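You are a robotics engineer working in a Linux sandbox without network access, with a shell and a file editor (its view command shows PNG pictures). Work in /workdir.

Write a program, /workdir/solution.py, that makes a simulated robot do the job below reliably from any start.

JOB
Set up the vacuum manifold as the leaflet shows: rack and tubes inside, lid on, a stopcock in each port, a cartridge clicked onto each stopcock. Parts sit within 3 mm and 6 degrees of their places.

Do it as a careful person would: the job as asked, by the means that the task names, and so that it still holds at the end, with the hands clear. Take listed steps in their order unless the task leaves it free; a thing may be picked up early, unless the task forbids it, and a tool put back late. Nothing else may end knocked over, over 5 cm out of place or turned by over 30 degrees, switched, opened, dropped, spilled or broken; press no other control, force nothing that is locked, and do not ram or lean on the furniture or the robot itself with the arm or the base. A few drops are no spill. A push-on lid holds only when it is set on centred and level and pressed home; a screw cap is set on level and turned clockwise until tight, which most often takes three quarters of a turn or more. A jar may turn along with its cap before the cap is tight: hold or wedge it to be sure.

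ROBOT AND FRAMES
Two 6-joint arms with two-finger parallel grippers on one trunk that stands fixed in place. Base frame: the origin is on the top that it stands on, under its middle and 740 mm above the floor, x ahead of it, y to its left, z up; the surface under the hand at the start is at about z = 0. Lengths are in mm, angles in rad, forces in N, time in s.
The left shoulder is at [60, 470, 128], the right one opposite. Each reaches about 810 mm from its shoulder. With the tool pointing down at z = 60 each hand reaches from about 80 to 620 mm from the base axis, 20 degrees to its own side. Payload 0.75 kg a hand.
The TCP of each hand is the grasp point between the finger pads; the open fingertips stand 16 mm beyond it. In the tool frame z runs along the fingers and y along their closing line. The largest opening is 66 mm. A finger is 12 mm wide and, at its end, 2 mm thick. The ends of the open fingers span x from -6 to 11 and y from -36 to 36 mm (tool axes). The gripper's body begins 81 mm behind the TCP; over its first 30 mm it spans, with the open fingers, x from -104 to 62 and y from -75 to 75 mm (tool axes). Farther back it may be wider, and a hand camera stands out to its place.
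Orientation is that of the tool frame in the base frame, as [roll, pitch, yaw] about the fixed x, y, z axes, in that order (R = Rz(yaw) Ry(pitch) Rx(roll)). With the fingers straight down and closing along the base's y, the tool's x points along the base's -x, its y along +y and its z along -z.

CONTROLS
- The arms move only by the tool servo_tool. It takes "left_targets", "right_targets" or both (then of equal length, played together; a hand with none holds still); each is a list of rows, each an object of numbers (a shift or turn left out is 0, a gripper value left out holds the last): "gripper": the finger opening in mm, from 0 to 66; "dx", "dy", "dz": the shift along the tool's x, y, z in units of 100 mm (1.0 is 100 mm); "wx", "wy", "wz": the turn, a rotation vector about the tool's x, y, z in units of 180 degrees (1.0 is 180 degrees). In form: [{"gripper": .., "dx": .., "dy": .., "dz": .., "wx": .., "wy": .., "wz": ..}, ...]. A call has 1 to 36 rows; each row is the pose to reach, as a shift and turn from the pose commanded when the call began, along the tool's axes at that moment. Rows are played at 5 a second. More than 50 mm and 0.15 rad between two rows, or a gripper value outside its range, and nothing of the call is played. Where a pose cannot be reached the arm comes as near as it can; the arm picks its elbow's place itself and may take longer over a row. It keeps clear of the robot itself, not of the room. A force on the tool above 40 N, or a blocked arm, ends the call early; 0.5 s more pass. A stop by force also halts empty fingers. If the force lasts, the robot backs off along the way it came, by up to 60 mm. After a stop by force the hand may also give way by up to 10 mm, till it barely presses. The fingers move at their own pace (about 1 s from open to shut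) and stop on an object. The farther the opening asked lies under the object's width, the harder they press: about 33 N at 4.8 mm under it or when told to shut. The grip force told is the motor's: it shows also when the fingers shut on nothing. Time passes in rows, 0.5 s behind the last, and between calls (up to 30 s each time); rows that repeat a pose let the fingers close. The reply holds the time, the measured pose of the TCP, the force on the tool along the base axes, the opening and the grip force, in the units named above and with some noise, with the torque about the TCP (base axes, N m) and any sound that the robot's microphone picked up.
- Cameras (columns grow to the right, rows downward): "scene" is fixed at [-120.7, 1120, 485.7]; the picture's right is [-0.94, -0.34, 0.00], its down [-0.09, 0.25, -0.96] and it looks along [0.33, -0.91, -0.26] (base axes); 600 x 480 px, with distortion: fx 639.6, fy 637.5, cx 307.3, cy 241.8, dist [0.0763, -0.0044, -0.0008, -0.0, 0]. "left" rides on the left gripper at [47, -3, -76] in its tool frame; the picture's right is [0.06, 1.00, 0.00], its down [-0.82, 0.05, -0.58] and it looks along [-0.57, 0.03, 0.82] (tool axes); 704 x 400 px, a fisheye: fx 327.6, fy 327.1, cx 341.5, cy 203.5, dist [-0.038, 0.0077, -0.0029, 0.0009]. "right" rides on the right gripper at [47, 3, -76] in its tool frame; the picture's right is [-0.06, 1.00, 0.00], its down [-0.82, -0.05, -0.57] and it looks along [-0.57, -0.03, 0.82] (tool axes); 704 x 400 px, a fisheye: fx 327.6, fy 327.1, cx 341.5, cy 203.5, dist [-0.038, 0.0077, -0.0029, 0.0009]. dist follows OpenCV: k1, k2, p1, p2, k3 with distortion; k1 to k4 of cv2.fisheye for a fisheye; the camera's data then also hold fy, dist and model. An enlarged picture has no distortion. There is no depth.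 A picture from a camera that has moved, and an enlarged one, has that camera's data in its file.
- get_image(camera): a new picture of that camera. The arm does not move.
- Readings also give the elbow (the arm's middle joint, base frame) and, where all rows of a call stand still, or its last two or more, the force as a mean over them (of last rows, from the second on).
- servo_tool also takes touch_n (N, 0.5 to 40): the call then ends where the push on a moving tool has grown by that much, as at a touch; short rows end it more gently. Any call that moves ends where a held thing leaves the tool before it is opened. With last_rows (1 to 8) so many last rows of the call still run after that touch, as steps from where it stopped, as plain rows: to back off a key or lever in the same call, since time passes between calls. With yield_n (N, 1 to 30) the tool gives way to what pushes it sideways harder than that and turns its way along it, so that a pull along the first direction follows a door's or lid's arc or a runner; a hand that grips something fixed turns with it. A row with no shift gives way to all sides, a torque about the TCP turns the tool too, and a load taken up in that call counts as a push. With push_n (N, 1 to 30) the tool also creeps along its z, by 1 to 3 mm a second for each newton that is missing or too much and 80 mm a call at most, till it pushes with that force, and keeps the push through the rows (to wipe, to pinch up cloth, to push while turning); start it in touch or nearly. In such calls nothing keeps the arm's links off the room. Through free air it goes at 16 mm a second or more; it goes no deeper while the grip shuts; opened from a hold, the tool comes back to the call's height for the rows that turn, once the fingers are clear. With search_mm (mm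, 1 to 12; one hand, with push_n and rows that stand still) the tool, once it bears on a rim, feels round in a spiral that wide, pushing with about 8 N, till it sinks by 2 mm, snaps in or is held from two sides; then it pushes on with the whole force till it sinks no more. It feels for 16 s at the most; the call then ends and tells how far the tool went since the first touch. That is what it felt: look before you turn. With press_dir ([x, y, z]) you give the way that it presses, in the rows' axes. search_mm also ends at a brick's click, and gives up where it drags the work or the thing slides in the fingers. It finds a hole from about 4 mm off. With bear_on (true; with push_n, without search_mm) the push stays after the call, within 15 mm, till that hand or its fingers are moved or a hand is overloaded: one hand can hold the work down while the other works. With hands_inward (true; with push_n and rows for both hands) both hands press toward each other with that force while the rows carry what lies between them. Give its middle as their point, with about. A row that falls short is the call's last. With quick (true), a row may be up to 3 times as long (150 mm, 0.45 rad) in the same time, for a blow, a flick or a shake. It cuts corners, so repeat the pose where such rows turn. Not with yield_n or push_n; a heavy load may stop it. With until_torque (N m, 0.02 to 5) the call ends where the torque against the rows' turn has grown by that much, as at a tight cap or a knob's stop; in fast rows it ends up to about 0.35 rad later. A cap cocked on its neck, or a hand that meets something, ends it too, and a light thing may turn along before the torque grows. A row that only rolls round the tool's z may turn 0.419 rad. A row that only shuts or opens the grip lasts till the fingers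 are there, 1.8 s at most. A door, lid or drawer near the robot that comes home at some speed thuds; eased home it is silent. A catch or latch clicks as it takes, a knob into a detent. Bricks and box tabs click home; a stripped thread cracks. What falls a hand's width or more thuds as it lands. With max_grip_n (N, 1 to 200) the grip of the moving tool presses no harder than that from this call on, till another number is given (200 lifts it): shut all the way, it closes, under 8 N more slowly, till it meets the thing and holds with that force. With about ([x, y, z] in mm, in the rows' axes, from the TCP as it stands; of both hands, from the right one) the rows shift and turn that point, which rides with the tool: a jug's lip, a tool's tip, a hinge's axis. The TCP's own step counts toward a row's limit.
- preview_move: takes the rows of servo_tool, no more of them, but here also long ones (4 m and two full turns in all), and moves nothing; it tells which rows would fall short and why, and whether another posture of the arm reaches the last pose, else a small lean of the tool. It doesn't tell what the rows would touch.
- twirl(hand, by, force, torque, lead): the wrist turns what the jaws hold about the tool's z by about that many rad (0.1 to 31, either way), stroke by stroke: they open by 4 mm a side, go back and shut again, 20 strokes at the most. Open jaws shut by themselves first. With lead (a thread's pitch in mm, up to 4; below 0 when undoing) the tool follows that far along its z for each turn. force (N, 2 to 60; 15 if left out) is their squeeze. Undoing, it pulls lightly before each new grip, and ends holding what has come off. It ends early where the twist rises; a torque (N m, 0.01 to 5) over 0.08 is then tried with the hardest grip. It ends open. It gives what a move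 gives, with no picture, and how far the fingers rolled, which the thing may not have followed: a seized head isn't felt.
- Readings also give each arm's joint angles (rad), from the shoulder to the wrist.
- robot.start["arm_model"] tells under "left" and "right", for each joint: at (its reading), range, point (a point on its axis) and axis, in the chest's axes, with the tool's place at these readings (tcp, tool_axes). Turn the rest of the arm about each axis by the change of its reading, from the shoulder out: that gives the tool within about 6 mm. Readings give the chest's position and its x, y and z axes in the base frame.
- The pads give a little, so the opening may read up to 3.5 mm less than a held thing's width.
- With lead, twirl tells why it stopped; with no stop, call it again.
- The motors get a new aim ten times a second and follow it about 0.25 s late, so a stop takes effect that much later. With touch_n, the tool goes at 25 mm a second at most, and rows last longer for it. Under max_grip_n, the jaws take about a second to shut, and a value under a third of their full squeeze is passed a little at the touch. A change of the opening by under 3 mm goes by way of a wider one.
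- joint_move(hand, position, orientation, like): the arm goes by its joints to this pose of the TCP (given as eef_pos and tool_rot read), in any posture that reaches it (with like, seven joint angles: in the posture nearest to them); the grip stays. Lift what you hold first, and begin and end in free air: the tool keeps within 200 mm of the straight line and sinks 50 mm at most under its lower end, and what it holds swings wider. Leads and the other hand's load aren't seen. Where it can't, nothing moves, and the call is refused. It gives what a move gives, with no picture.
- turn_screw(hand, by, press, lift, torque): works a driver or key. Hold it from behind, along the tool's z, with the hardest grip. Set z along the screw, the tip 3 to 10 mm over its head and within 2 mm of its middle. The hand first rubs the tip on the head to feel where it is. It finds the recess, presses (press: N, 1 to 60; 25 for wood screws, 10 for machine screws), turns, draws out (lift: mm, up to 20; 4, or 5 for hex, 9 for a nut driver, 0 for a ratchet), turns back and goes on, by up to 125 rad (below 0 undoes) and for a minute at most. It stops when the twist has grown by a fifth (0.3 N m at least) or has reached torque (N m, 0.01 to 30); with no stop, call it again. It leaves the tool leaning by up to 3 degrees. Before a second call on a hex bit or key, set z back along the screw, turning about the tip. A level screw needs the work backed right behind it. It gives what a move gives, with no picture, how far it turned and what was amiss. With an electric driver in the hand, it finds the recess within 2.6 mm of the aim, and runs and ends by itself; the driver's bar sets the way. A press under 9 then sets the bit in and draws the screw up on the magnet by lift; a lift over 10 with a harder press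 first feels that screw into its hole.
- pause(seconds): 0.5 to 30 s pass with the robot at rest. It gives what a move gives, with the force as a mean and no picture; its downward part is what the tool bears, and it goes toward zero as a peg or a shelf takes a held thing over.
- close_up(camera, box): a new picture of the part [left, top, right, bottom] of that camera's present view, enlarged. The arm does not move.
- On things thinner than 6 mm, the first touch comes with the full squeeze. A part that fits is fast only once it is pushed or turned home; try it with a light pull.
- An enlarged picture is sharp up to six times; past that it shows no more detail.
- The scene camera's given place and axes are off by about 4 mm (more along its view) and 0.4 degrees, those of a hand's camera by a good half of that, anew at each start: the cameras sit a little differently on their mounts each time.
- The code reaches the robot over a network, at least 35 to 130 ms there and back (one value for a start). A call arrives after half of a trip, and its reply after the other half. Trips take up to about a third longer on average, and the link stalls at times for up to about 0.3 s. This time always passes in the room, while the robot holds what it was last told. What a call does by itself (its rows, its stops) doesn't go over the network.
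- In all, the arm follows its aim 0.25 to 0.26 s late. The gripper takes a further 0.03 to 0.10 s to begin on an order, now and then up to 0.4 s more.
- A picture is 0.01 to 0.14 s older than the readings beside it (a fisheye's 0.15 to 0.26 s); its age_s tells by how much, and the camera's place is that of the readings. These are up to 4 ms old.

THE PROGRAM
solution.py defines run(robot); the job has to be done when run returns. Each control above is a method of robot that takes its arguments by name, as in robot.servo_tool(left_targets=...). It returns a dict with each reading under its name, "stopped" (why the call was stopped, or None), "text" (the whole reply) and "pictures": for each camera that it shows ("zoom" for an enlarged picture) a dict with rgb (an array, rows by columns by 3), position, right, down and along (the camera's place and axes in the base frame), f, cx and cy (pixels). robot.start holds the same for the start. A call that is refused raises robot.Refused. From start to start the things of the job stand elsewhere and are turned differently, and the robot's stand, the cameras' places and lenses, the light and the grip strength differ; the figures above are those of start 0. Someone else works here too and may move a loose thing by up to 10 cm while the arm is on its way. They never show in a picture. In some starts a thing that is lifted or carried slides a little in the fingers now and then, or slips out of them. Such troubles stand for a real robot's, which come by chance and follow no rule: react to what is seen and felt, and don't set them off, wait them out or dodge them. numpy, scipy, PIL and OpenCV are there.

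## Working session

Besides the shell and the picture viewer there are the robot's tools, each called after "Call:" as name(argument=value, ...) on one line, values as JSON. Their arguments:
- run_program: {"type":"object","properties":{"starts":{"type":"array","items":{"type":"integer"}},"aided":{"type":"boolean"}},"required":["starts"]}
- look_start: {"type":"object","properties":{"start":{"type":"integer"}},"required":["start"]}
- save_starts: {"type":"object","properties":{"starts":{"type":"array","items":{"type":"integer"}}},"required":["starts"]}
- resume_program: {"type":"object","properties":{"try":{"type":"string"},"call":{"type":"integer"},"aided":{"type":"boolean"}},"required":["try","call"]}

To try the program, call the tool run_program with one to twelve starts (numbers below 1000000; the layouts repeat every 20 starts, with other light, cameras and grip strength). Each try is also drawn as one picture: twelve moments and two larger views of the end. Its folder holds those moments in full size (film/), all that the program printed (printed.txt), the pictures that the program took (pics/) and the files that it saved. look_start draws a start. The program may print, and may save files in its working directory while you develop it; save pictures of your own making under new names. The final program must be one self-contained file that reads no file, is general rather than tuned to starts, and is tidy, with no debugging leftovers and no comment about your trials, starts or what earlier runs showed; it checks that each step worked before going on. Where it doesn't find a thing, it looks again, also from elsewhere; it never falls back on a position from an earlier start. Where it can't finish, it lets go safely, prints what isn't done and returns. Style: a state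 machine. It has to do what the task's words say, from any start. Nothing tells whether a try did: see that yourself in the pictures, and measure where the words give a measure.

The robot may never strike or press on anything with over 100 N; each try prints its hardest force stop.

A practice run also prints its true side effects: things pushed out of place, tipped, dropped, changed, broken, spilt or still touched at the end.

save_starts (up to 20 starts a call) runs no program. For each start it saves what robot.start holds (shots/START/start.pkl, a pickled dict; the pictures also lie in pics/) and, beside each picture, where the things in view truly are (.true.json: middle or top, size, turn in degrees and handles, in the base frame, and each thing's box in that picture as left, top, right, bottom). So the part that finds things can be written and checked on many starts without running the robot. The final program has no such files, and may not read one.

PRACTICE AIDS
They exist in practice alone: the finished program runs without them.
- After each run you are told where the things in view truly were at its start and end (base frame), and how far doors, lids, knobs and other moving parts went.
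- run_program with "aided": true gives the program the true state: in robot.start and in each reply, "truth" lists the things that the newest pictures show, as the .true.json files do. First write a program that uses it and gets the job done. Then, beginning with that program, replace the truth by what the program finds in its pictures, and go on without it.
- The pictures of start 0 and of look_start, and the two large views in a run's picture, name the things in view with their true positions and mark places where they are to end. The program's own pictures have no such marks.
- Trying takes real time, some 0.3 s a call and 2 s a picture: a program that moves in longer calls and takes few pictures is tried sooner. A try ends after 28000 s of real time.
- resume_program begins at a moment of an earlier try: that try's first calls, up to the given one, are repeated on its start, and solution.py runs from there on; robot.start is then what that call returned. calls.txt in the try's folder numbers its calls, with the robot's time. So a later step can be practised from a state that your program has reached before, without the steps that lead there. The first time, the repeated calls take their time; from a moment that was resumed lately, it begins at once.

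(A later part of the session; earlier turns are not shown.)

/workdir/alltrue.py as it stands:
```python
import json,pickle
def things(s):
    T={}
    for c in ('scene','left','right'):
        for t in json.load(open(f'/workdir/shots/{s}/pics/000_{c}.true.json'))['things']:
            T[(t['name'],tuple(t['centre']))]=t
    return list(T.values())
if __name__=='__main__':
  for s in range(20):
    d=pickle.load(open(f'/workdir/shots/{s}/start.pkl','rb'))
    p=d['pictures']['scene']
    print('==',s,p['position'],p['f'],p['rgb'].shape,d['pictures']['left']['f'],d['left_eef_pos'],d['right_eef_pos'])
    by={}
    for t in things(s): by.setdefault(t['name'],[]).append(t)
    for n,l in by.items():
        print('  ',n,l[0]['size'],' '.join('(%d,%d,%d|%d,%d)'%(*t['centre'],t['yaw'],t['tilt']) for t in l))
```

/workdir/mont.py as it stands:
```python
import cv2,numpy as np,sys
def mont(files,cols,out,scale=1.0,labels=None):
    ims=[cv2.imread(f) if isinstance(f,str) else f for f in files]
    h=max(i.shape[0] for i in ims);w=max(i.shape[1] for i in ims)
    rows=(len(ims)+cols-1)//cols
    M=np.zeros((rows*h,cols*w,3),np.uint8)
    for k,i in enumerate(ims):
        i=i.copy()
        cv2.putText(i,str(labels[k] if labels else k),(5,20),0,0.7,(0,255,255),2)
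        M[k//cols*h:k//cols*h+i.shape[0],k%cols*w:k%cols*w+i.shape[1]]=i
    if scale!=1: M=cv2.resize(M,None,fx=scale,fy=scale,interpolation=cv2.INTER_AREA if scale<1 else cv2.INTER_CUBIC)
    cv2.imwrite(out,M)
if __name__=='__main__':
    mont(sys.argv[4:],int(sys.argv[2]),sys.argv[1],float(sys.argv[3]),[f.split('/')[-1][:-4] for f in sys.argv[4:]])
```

```bash
cd /workdir && cat src/e_arm.py src/g_plan.py src/h_eye.py src/k_run.py
```

```text
# ---------------------------------------------------------------- an arm with its camera

SLACK = np.array([4.5, 2.4, 2.8, 2.6, 1, 4.1]) / 1000  # friction: how far each joint trails its command, unloaded
SIGNS = {'left': (-1, 1, 1, -1, 1, -1), 'right': 1}  # of the joint readings
STIFFNESS = np.array([75, 240, 227, 50, 80, 30]) * 1000  # N mm / rad


def dense(side, path, shift, turn):
    """The joint path with its steps cut up so that none moves the tool by more than that."""
    out = [path[0]]
    for a, b in zip(path, path[1:]):
        T = frames(side, np.linspace(a, b, 9))[6]
        size = max(np.max(norm(between(A, B).reshape(2, 3)) / (shift, turn)) for A, B in zip(T, T[1:]))
        out += list(np.linspace(a, b, int(8.3 * size) + 2)[1:])
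    return np.array(out)


def sag(side, q):
    """How far each joint's command has to lie off it to bear the arm's own weight."""
    F = frames(side, q)
    lumps = (F[2, :3, 3], 1, 2), (F[3, :3, 3], .8, 3), (place(F[6], (-10, 0, -120)), .9, 6)
    moment = sum(mass * np.cross(at - F[:6, :3, 3], Z) * (np.arange(6) < borne)[:, None] for at, mass, borne in lumps)
    return np.einsum('nij,nj,ni->n', F[:6, :3, :3], AXES, moment) * (0, 2, 2, 11, 6.5, 0) * 1e-5


def camera_pose(data):
    T = pose(data['position'])
    u, _, v = np.linalg.svd(np.c_[data['right'], data['down'], data['along']])
    T[:3, :3] = u @ v
    return T


class JointErrors(Node):
    """Six numbers in the filter, one for each joint reading."""

    def __init__(self, world, degrees):
        super().__init__(world, None, np.zeros(6), np.diag((np.array(degrees) * DEG) ** 2))

    def correct(self, step):
        self.local = self.local + step


class Arm(JointErrors):
    """A joint reading is off by a constant, and by a wave over the joint's turn."""

    def __init__(self, world, robot, side):
        super().__init__(world, (.9, .4, .4, 2, 1.3, 2.7))
        self.waves = {wave: JointErrors(world, (.3, .25, .25, .5, .5, .4)) for wave in (np.sin, np.cos)}
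        self.robot, self.side, self.held, self.clicked = robot, side, None, False
        self.note(robot.start)
        self.optics = {key: robot.start['pictures'][side][key] for key in ('f', 'fy', 'cx', 'cy', 'dist')}
        self.extent = np.array(robot.start['pictures'][side]['rgb'].shape[1::-1])
        self.mount = inverse(frames(side, self.reading)[6]) @ camera_pose(robot.start['pictures'][side])
        self.lens = Node(world, self, self.mount, spread(2.5, .3))
        self.tips = Thing(world, 'fingertips', self, np.eye(4), spread(.3, .2))
        self.trim = np.zeros(6)  # what is added to the commands
        self.push = np.zeros(3)  # the force that the hand is to exert
        self.guess()

    def error(self, reading):
        return self.local + sum(wave(reading) * height.local for wave, height in self.waves.items())

    @property
    def q(self):
        return self.reading + self.error(self.reading)

    @property
    def pose(self):
        return frames(self.side, self.q)[6]

    def slope(self):
        J = np.zeros((6, len(self.world.P)))
        J[:, self.rows] = jacobian(self.side, self.q)
        for wave, height in self.waves.items():
            J[:, height.rows] = J[:, self.rows] * wave(self.reading)
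        return J

    def note(self, reply):
        self.angles = [float(angle) for angle in reply[self.side + '_joint angles']]
        T = frames(self.side, np.delete(self.angles, 2) * SIGNS[self.side])[6]
        T[:3, 3] = reply[self.side + '_eef_pos']
        self.reading = joints(self.side, T)
        self.gap = reply[self.side + '_finger_gap']
        self.clicked |= 'snap' in reply['text'] or 'click' in reply['text']

    def guess(self):
        """Rows count from the last command; at first, and after a stop, that is known only by where the arm hangs."""
        self.command, self.doubtful = self.reading + sag(self.side, self.reading), True

    def affirm(self):
        """In free air, gives the command outright if it is in doubt; rows that fall short change it unannounced."""
        T, sent = frames(self.side, np.array([self.reading + sag(self.side, self.reading), self.command]))[6]
        if self.doubtful or norm(between(T, sent) * np.repeat([1, 200], 3)) > 9:
            self.guess()
            angles = np.array([heading(T[2, [2, 1]]), -np.arcsin(T[2, 0]), heading(T[:2, 0])])
            with suppress(self.robot.Refused):
                self.note(self.robot.joint_move(
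                    hand=self.side, position=T[:3, 3].tolist(), orientation=angles.tolist(), like=self.angles))
                self.doubtful = False

    def play(self, commands, gap=None, pace=1., **options):
        """Runs through these joint commands; a stop is Trouble."""
        commands = dense(self.side, [self.command, *commands], 45 * pace, .14 * pace)[1:]
        for chunk in np.array_split(commands, -(-len(commands) // 36)):
            poses = inverse(frames(self.side, self.command)[6]) @ frames(self.side, chunk)[6]
            steps = [between(np.eye(4), T) / np.repeat([100, np.pi], 3) for T in poses]
            rows = [dict(zip(('dx', 'dy', 'dz', 'wx', 'wy', 'wz'), step.tolist())) for step in steps]
            if gap is not None:
                rows[0]['gripper'] = float(gap)
            reply = self.robot.servo_tool(**{self.side + '_targets': rows}, **options)
            self.note(reply)
            self.command = chunk[-1]
            if reply['stopped']:
                self.guess()
                raise Trouble(f"the {self.side} arm stopped: {reply['stopped']}")

    def grip(self, gap):
        self.play([self.command] * 2, gap)

    def lead(self, reading, way):
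        """The command that brings the joints to this reading when they move that way."""
        droop = sag(self.side, reading) + self.push @ jacobian(self.side, reading)[:3] / STIFFNESS
        return reading + droop + self.trim + way * (SLACK + .5 * np.abs(droop))

    def follow(self, path, learn=0., **options):
        """Takes the true joints along the path, and learns that share of how far they fall short."""
        path = np.array([self.q, *path])
        path = path - self.error(path - self.error(path))
        self.blur(np.diag(np.abs(np.diff(path, axis=0)).sum(0) * 1e-3 ** 2))
        ways = np.clip(np.diff(path, axis=0) / 1e-4, -1, 1)
        commands = [self.lead(reading, way) for reading, way in zip(path[1:], ways)]
        self.play(commands + [commands[-1]] * 2 + [self.lead(path[-1], 0)], **options)
        self.trim = .98 * self.trim + learn * np.abs(ways[-1]) * np.clip(path[-1] - self.reading, -.004, .004)

    def glide(self, T, step=2., learn=.15, **options):
        """Takes the tool straight to that pose, step mm a row."""
        whole = between(self.pose, T)
        rows = int(max(norm(whole[:3]), 200 * norm(whole[3:]), 12) / step) + 1
        path = np.unwrap(joints(self.side, nudged(self.pose, np.linspace(0, whole, rows + 1))), axis=0)
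        if np.abs(np.diff(path, axis=0)).max() > .5:
            raise Trouble(f'the {self.side} arm cannot go straight there')
        self.follow(np.clip(path[1:], LOWEST - .1, HIGHEST + .04), learn, **options)

    def back_off(self, gap):
        """Opens the fingers that far and draws them back."""
        if abs(self.gap - gap) > 2:
            self.grip(gap)
        self.glide(self.pose @ pose(-45 * Z), 4)

    def press(self, force):
        """Presses down with this force on what the hand touches."""
        extra = -force * jacobian(self.side, self.reading)[2] / STIFFNESS
        self.play([self.command + share * extra for share in (*np.linspace(0, 1, int(force / 2) + 2)[1:], 1, 1)])

    def ease(self):
        """Lets up, so that the hand stays where it is."""
        rest = self.lead(self.reading, 0)
        self.play([(self.command + rest) / 2, rest])

    def fisheye(self, points):
        """Where points in the camera's frame show in its whole picture."""
        angle = np.arctan2(norm(points[..., :2]), points[..., 2])
        angle = angle * np.polyval(np.r_[self.optics['dist'][::-1], 1], angle ** 2)
        return (unit(points[..., :2]) * angle[..., None] * (self.optics['f'], self.optics['fy'])
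                + (self.optics['cx'], self.optics['cy']))

    def close_up(self, points, margin=0.):
        """A picture round these points of the room, with the fingers masked."""
        at = self.fisheye(carry(inverse(self.lens.pose), points))
        low, high = np.clip(at.min(0) - margin, 0, self.extent), np.clip(at.max(0) + margin, 0, self.extent)
        half = np.clip((high - low).max() / 2, 45, self.extent[1] / 2)
        middle = np.clip((low + high) / 2, half, self.extent - half)
        box = [int(edge) for edge in np.r_[middle - half, middle + half]]
        return self.develop(self.robot.close_up(camera=self.side, box=box)['pictures']['zoom'])

    def develop(self, data):
        self.reading = joints(self.side, camera_pose(data) @ inverse(self.mount))
        picture = Picture(data, self)
        if self.gap > OPEN - 1.5 and self.tips.expected(self.lens)[1][0, 0] > .2 ** 2:
            self.world.track(picture, self.tips, loose=False)
        doubt = np.sqrt(self.lens.expected(self)[1][0, 0])
        hand = picture.depths(jaws(self.gap), inverse(self.lens.local), .3 + 2 * doubt)
        load = picture.depths(self.held.solids, self.held.seen_from(self.lens)[0], 2) if self.held else np.inf
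        picture.apart &= np.isinf(hand)
        picture.free &= hand >= load
        return picture


# ---------------------------------------------------------------- keeping clear

ROOM = [Block((-900, -900, -99), (999, 999, 0)), *POLE,
        *(solid for x, y, _ in SHOULDERS.values() for solid in (
            post(118, 0, 100, at=(x, y)), post(72, 0, 170, at=(x, y)), slab(82, 72, 0, 92, at=(x - 120, y))))]
ELSEWHERE = {'left': Block((-900, -900, 0), (999, -330, 2000)), 'right': Block((-900, 330, 0), (999, 999, 2000))}
LIMBS = ((1, Rod((0, 0, 0), (0, 0, 300), 30)), (2, Rod((0, 0, 0), (0, 0, 270), 20)))
BALLS = np.array([  # frame, x, y, z, radius
    *((6, 0, y, -85, 29) for y in (-54, -18, 18, 54)), (6, 47, 0, -78, 21), (6, -88, 0, -122, 29),
    (6, -55, 0, -125, 29), (6, 0, 0, -130, 40), (6, 0, 0, -165, 38), (6, 0, 0, -200, 38),
    *((2, 0, 0, z, 34) for z in range(50, 300, 50)), (2, 0, 0, 0, 55),
    *((1, 0, 0, z, 32) for z in (150, 200, 250, 300))], float)


@lru_cache(64)
def finger_balls(gap):
    back = np.array([1, 4, 8, 13, 20, 30, 42, 58])
    return np.array([(6, 3.45 - .1 * d + across * (5 + .3 * d - r), side * (gap / 2 + .07 * d + r), 16 - d, r)
                     for d, r in zip(back, .8 + .2 * back) for across in (-1, 0, 1) for side in (-1, 1)])


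@lru_cache(None)
def lattice(box):
    return grid(*(np.linspace(a, b, int((b - a) / 25) + 2) for a, b in zip(*box.corners[[0, -1]])))


def clearance(arm, q, gap, skip=(), load=None):
    """For each set of joint angles: the room round the arm and its load (30 at most), and their lowest height."""
    balls = np.r_[BALLS, finger_balls(gap)]
    if load:
        balls = np.r_[balls, [(6, *point, 0) for point in carry(load.local, lattice(load.box))]]
    F = frames(arm.side, q)
    points = np.concatenate([carry(F[i], balls[balls[:, 0] == i, 1:4]) for i in (6, 2, 1)], 1)
    radii = np.concatenate([balls[balls[:, 0] == i, 4] for i in (6, 2, 1)])
    lowest = (points[..., 2] - radii)[:, :-4].min(1)
    room = np.full(points.shape[:2], 30.)
    for i, limb in LIMBS:
        hand = carry(inverse(F[i]), points[:, :7]).reshape(-1, 3)
        room[:, :7] = np.minimum(room[:, :7], limb.distance(hand).reshape(-1, 7) - radii[:7] + 12)
    points, radii, room = points.reshape(-1, 3), np.tile(radii, len(q)), room.ravel()
    groups = [(np.eye(4), solid, [solid]) for solid in ROOM + arm.world.walls() + [ELSEWHERE[arm.side]]]
    groups += [(thing.pose, thing.box, thing.solids) for thing in arm.world.things
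               if thing not in skip and not thing.held]
    reach = np.ascontiguousarray(np.r_[points.T - radii, -points.T - radii])
    for T, box, solids in groups:
        corners = carry(T, box.corners)
        near = np.flatnonzero((reach < np.r_[corners.max(0), -corners.min(0)][:, None] + 30).all(0))
        local = carry(inverse(T), points[near])
        for solid in solids if len(near) else ():
            if not (isinstance(solid, Rod) and solid.length < .1):
                room[near] = np.minimum(room[near], solid.distance(local) - radii[near])
    return np.c_[room.reshape(len(q), -1).min(1), lowest]


def route(arm, goal, care=1.):
    """A clear joint path to the goal, or None; near its ends it needs little more room than they have."""
    ends = np.array([arm.q, goal])
    T, rooms = frames(arm.side, ends)[6], clearance(arm, ends, arm.gap, load=arm.held)

    def roomy(q):
        away = norm(frames(arm.side, q)[6, :, None, :3, 3] - T[:, :3, 3])
        wanted = np.minimum((rooms - 1 / care + care * away[..., None] * (.08, .35)).min(1),
                            (18 * care, arm.world.clutter * care))
        return (clearance(arm, q, arm.gap, load=arm.held) > wanted).all(1)

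    @lru_cache(None)
    def clear(i, j):
        return roomy(dense(arm.side, stops[[i, j]], 12, .1)).all()

    shifts = [pose(up * Z - back * end[:3, 2]) @ end
              for end in T for up, back in grid((0, 50, 120, 200), (0, 70, 150))[1:]]
    raised = [np.r_[q[0], lean, elbow, q[3:]]
              for q in ends for lean, elbow in ((-.3, 1.5), (-.1, .9), (q[1] - .4, q[2]))]
    detours = RANDOM.normal(np.linspace(*ends, 20) - (0, .4, 0, 0, 0, 0), .3)
    stops = np.r_[joints(arm.side, np.array(shifts)), raised, detours]
    stops = stops[within(stops)]
    stops = np.r_[ends, stops[roomy(stops)]] if len(stops) else ends
    lengths = norm((stops[:, None] - stops) * (2, 2, 2, 1, 1, .5)) + .1
    for _ in range(120):
        before, way = dijkstra(lengths, indices=1, return_predecessors=True)[1], [0]
        while way[-1] not in (1, -9999):
            way.append(before[way[-1]])
        if way[-1] != 1:
            break
        legs = sorted(zip(way, way[1:]), key=min)
        blocked = next((leg for leg in legs if not clear(*sorted(leg))), None)
        if blocked is None:
            return stops[way[1:]]
        lengths[blocked] = lengths[blocked[::-1]] = np.inf
    return None


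def way_out(arm):
    """The least shift, just off the table, that takes the load clear of what it would catch on as it rises."""
    shifts = np.r_[[0 * Z], RANDOM.normal(0, 30, (200, 3))] * (1, 1, 0) + 9 * Z
    q = joints(arm.side, pose(shifts) @ arm.pose)
    room = np.minimum(clearance(arm, q, arm.gap, load=arm.held)[:, 0], 2)
    return shifts[np.where(within(q), room - norm(shifts) / 10, -np.inf).argmax()]


def viewpoints(arm, targets, distance, yaws, tilts, aside):
    """Joint angles at which the camera has the targets that far away, and that far aside of the tool's z."""
    T = pointing(yaws, tilts)
    T[:, :3, 3] = targets - place(T, arm.mount[:3, 3] + distance * np.array([-np.sin(aside), 0, np.cos(aside)]))
    q = joints(arm.side, T)
    q = q[within(q)]
    return q[(clearance(arm, q, OPEN) > (20, arm.world.clutter)).all(1)] if len(q) else q


# ---------------------------------------------------------------- going about and looking

class Hands:
    """Both arms, of which one works at a time."""

    def __init__(self, robot):
        self.world = World()
        self.arms = [Arm(self.world, robot, side) for side in SHOULDERS]
        self.examined, self.restarts = [], 0
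        self.cells = grid(np.arange(0, 780, 35), np.arange(-605, 500, 35), [15])
        self.likely = np.exp(-((self.cells[:, 0] - 330) / 500) ** 2 - ((self.cells[:, 1] + 50) / 600) ** 2)
        self.unseen = self.likely.copy()

    def park(self, arm):
        q = joints(arm.side, pose((300, SHOULDERS[arm.side][1], 330)) @ pointing(0, 0))
        if norm(arm.q - q) > .1:
            self.go(arm, [q], False)

    def go(self, arm, goals, alone=True):
        """Takes the arm to the first of these joint angles that it finds a way to."""
        if alone:
            self.park(next(other for other in self.arms if other is not arm))
        arm.affirm()
        for care, q in itertools.product((1, .6, .3), goals):
            path = route(arm, q, care) if np.isfinite(q).all() else None
            if path is not None:
                arm.follow(path)
                return arm.affirm()
        raise Trouble(f'no clear way for the {arm.side} arm')

    def sight(self, arm, q, points, near=560):
        """How well each point would show from these joint angles, from 0 to 1; it should be that near."""
        T = frames(arm.side, q)[6]
        C = T @ arm.lens.local
        seen = carry(inverse(C), points)
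        field = arm.extent / 2 - (60, 15) if arm.held else arm.extent[1] / 2 - 15
        shows = (np.abs(arm.fisheye(seen) - arm.extent / 2) < field).all(1) & (seen[:, 2] > 60)
        in_front = [(T, jaws(arm.gap if arm.held else OPEN), -4)]
        if arm.held:
            in_front.append((T @ arm.held.local, arm.held.solids, 0))
        for W, solids, shrink in in_front:
            shows &= first_hit(solids, place(inverse(W), C[:3, 3]), carry(inverse(W), points), shrink) > 1
        shows[shows] = ~self.world.hidden(C[:3, 3], points[shows], arm.held)
        return shows * np.clip(1.3 * unit(C[:3, 3] - points)[:, 2], 0, 1) * np.minimum(near / norm(seen), 1) ** 2

    def visit(self, targets, distance, worth):
        """Takes a free hand to the view of one of the targets that is worth most for the way to it."""
        options = []
        for arm in (arm for arm in self.arms if not arm.held):
            q = viewpoints(arm, targets[RANDOM.integers(len(targets), size=500)], distance,
                           RANDOM.uniform(-np.pi, np.pi, 500), RANDOM.uniform(-55, 35, 500) * DEG, 22 * DEG)
            options += [(worth(arm, q) / (8 + norm(q - arm.q)), arm, q) for q in q[:30] if norm(q - arm.q) > .3]
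        if not options:
            raise Trouble('no view can be reached')
        options.sort(key=lambda option: -option[0])
        arm = options[0][1]
        self.go(arm, [q for _, other, q in options if other is arm][:3])
        if arm.gap < OPEN - 5:
            arm.grip(OPEN)
        return arm

    def view(self, points, distance):
        """A picture of the points from about that far."""
        arm = self.visit(points.mean(0)[None], distance, lambda arm, q: self.sight(arm, q, points, distance).sum())
        return arm.close_up(points, 45)

    def glance(self, arm, T, points):
        """Goes to a place near the tool pose T from which the points show past what the hand holds."""
        steps = scatter(spread((50, 50, 20), 12), 300) + np.r_[35 * Z, 0 * Z]
        q = joints(arm.side, nudged(T, steps * (1.6 if arm.held.kind in BIG else 1)))
        q = q[within(q) & (norm(q - arm.q) > .3)]
        q = q[clearance(arm, q, arm.gap, load=arm.held)[:, 0] > 14][:60] if len(q) else q
        home = joints(arm.side, T)
        self.go(arm, sorted(q, key=lambda q: -self.sight(arm, q, points, 220).sum() / (2 + norm(q - home)))[:3])

    def survey(self):
        """Looks from high up at what has been seen least."""
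        targets = self.cells[RANDOM.choice(len(self.cells), 100, p=self.unseen / self.unseen.sum())]
        distance = RANDOM.uniform(*(480, 520) if self.world.clutter > LOW else (330, 480))
        arm = self.visit(targets, distance, lambda arm, q: self.unseen @ self.sight(arm, q, self.cells))
        self.unseen += .002 * self.likely - .8 * self.unseen * self.sight(arm, arm.q, self.cells)
        self.scan(arm)

    def scan(self, arm):
        """Searches all that the camera has in view."""
        picture = arm.close_up([place(arm.lens.pose, Z)], 200)
        self.world.update(picture, (), 900, [kind for kind in BIG if not self.world.missing(kind)])
        for thing in self.world.things:
            stands = thing.kind in BIG and not (thing.seat or thing.held or self.world.missing(thing.kind))
            if stands and thing.misses > 1:
                self.lose(thing)
        if self.world.strayed and self.world.clutter > LOW and self.restarts < 2:
            self.world.forget()
            self.unseen, self.restarts = self.likely.copy(), self.restarts + 1
        self.world.discover(picture)

    def lose(self, thing):
        """The next surveys are to look first round where it was."""
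        self.unseen += 2 * np.exp(-(norm(self.cells[:, :2] - thing.middle[:2]) / 110) ** 2)
        self.examined.clear()
        self.world.lose(thing)

    def review(self, part):
        """Looks at a part from a new side; unless it is down in its seat, it is lost if it does not show."""
        seen = self.world.update(self.view(carry(part.pose, part.box.corners * 1.3), 240), [part], 400)
        if part.base.gone(seen, 2):
            self.lose(part.base)
        elif part not in seen and not part.settled:
            self.lose(part)

    def visits(self, hint):
        return [old for old in self.examined if old.kind == hint.kind and norm(old.at - hint.at) < 35]

    def examine(self, hint):
        """Enlarges a hint from a new, slanting side, and the others that show well from there."""
        world = self.world
        points = np.array([hint.at] + [other.at for other in world.hints])
        stale = unit([Z] + [old.eye - old.at for old in self.visits(hint)])

        def worth(arm, q):
            sight, eye = self.sight(arm, q, points, 300), place(frames(arm.side, q)[6], arm.mount[:3, 3])
            return sight[0] * (3 + sight.sum()) * min(norm(stale - unit(eye - hint.at)).min(), .55)

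        self.examined.append(hint)
        arm = self.visit(points[:1], 280, worth)
        self.examined[-1] = hint._replace(eye=arm.lens.pose[:3, 3])
        for other in [hint] + world.hints:
            if any(other is left for left in world.hints) and self.sight(arm, arm.q, other.at[None], 300)[0] > .45:
                world.update(arm.close_up([other.at], 75), (), 380)


def run(robot):
    job = Job(robot)
    state = job.begin
    while state:
        state = job.step(state)
```

```bash
cd /workdir && cp runs/033_start106/world.pkl worlds/6.pkl && cp runs/033_start109/world.pkl worlds/9.pkl && cat dv.py && (OMP_NUM_THREADS=1 timeout 280 python dry.py v 6 & OMP_NUM_THREADS=1 timeout 280 python dry.py v 26; wait)
```

```text
import json,pickle,glob,sys,time,os
for _f in sorted(glob.glob(os.environ.get('SRC','/workdir/src')+'/[a-y]_*.py')): exec(compile(open(_f).read(),_f,'exec'))
from mont import mont
import lib
np.set_printoptions(precision=2,suppress=True,linewidth=200)
def load(f):
    p=json.load(open(f[:-4]+'.json'));p['rgb']=cv2.imread(f)[...,::-1].copy();return p
def edger(solids,pic,px=5):
    return lambda M: outline(solids,inverse(M)[:3,3],max(px*norm(M[:3,3])/pic.f,.3))
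def overlay(rgb,pic,items,k=1.,crop=False,gamma=1):
    img=(255*(rgb[...,::-1]/255.)**gamma).astype(np.uint8);img=cv2.resize(img,None,fx=k,fy=k,interpolation=cv2.INTER_CUBIC if k>1 else cv2.INTER_AREA);al=[]
    for it in items:
        solids,M=it[:2];col=it[2] if len(it)>2 else (0,255,0)
        P=outline(solids,inverse(M)[:3,3],max(5*norm(M[:3,3])/pic.f/k,.2))[0];u=pic.pixels(carry(M,P));u=(u[pic.shows(u)]+.5)*k-.5;al.append(u)
        for p in u: cv2.circle(img,(int(p[0]*16),int(p[1]*16)),10,col,-1,cv2.LINE_AA,4)
    if crop and len(np.concatenate(al)):
        u=np.concatenate(al);a=np.maximum(u.min(0)-25,0).astype(int);b=(u.max(0)+25).astype(int);img=img[a[1]:b[1],a[0]:b[0]]
    return img
def shape(make,p0,views,iters=4,prior=.05,verbose=False):
    "views: dicts pic,M,S,(M0),(args); joint refinement of shape parameters"
    from scipy.spatial import cKDTree
    p=np.array(p0,float)
    for it in range(iters):
        A=np.eye(len(p))*prior;b=prior*(np.array(p0)-p)
        for v in views:
            pic=v['pic'];mk=lambda p:make(*p,**v.get('args',{}));sol=mk(p);M0=v.get('M0',v['M'])
            F=Fit(pic,edger(sol,pic),v['M'],M0,v['S'],(6,3,2))
            if not F.count: continue
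            M=v['M']=F.M;v['fit']=F;eye=inverse(M)[:3,3]
            P,T,S,C=edger(sol,pic)(M);Q=carry(M,P);at=pic.pixels(Q);k=pic.shows(at);P,T,S,C,Q,at=P[k],T[k],S[k],C[k],Q[k],at[k]
            al=unit(pic.pixels(carry(M,P+.1*T))-at);n=al[:,::-1]*[-1,1];n*=np.sign(((pic.pixels(carry(M,P+.1*S))-at)*n).sum(1))[:,None]
            off,st=Fit.peaks(pic,at,al,n,C,8);sg=3 if it<iters-2 else 1.5;w=st/(1+(off/sg)**2)**2;j=w.argmax(1);r=np.arange(len(P));w=w[r,j];e=off[r,j]
            sl=np.c_[n,-(n*Q[:,:2]).sum(1)/Q[:,2]]*pic.f/Q[:,2:];J=np.c_[sl,np.cross(Q-M[:3,3],sl)];Js=[]
            def cloud(sol):
                E=[x for s in sol for x in s.edges(eye,.25)];return np.concatenate([x[0] for x in E]),np.concatenate([x[1] for x in E])
            for i in range(len(p)):
                pp=p.copy();pp[i]+=.1;Pc,Tc=cloud(mk(pp));jj=cKDTree(Pc).query(P)[1];d=Pc[jj]-P;d-=(d*Tc[jj]).sum(1)[:,None]*Tc[jj];d[norm(d)>.4]=0;d[norm(d)<.006]=0
                Js.append(((d@M[:3,:3].T)*sl).sum(1)/.1)
            Js=np.array(Js).T;W=w*.15;Si=np.linalg.inv(v['S']);Hi=np.linalg.inv((J.T*W)@J+Si);B=(Js.T*W)@J
            A+=(Js.T*W)@Js-B@Hi@B.T;b+=(Js.T*W)@e-B@Hi@((J.T*W)@e-Si@between(M0,M))
        p+=np.linalg.solve(A,b)
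        if verbose: print(p)
    return p,np.sqrt(np.diag(np.linalg.inv(A)))
class Fake:
    def __init__(s,st): s.start=pickle.load(open(f'/workdir/shots/{st%20}/start.pkl','rb'))
COL={'tank':(0,255,0),'rack':(0,255,255),'lid':(0,0,255),'tube tray':(255,0,255),'parts tray':(255,255,0),'tube':(0,128,255),'stopcock':(255,0,0),'cartridge':(0,0,255),'leaflet':(0,200,0),'fingertips':(0,255,0)}
def draw(rgb,pic,w,k=1.,gamma=.8,only=None):
    img=(255*(rgb[...,::-1]/255.)**gamma).astype(np.uint8);img=cv2.resize(img,None,fx=k,fy=k,interpolation=cv2.INTER_CUBIC if k>1 else cv2.INTER_AREA)
    for t in w.things:
        M=t.seen_from(pic.arm.lens)[0]
        if M[2,3]<20 or (only and t.kind not in only) or w.share(pic,t.kind,M,t)==0: continue
        P=w.edges(pic,t.kind,t)(M)[0];u=pic.pixels(carry(M,P));u=(u[pic.shows(u)]+.5)*k-.5
        for p in u[::1 if k>.8 else 2]: cv2.circle(img,(int(p[0]*16),int(p[1]*16)),10,COL[t.kind],-1,cv2.LINE_AA,4)
    return img
import copyreg,os
class Recorder:
    "dev only: saves the world before each picture is used, so that the vision can be replayed offline"
    def __init__(s,h,root=None):
        s.n=0;os.makedirs('st',exist_ok=True);s.root=root or h
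        Recorder.me=s
    def save(s,name,obj):
        class P(pickle.Pickler):
            def persistent_id(self,o): return 'robot' if hasattr(o,'servo_tool') else None
        with open(f'st/{name}.pkl','wb') as f: P(f).dump(obj)
def restore(f,robot=None):
    class U(pickle.Unpickler):
        def persistent_load(self,i): return robot
    out=U(open(f,'rb')).load()
    (out[0] if isinstance(out,tuple) else out).world.__dict__.setdefault('seams',{0:[744],-90:[638]})
    for t in (out[0] if isinstance(out,tuple) else out).world.nodes:
        if isinstance(t,Arm) and not hasattr(t,'waves'): t.waves={}
        if isinstance(t,Thing): t.solids,t.box=SHAPES[t.kind],bounds(t.kind);t.__dict__.setdefault('settled',False)
    return out
_develop=Arm.develop
def _dev(self,data):
    r=getattr(Recorder,'me',None)
    if r: r.save(f'p{r.n:03d}',(r.root,self));r.n+=1
    return _develop(self,data)
Arm.develop=_dev
def shot(run,i):
    "the state just before picture i, and that picture"
    root,a=restore(f'/workdir/runs/{run}/st/p{i:03d}.pkl');p=load(sorted(glob.glob(f'/workdir/runs/{run}/pics/*zoom.png'))[i-len(glob.glob(f'/workdir/runs/{run}/st/p*.pkl'))])
    return root,a,p,a.develop(p)
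6 OK 21 Rl2>tb Rr7 Tl10 Tr11>sh Tl10 Tr6>sh Tl10 Tr10 Tl5 Tl5 Lr3 Sr4 Sr4 Sr4 Sr3 Sr3 Sr3 cr9 cr10 cr5 cr7 cr5 cr11>tb cr6
26 OK 26 Rl3>tb Rl3>tb Rr7 Tl10 Tr11>sh Tl10 Tr6>sh Tl10 Tr10 Tl5 Tl5 Lr3 sr15>st sr8>st sl17 Sl3 Sr3 Sr3 Sr3 sr7>tb sr10 cr6 cl5 cl5 cr5 cr5 cr5
```

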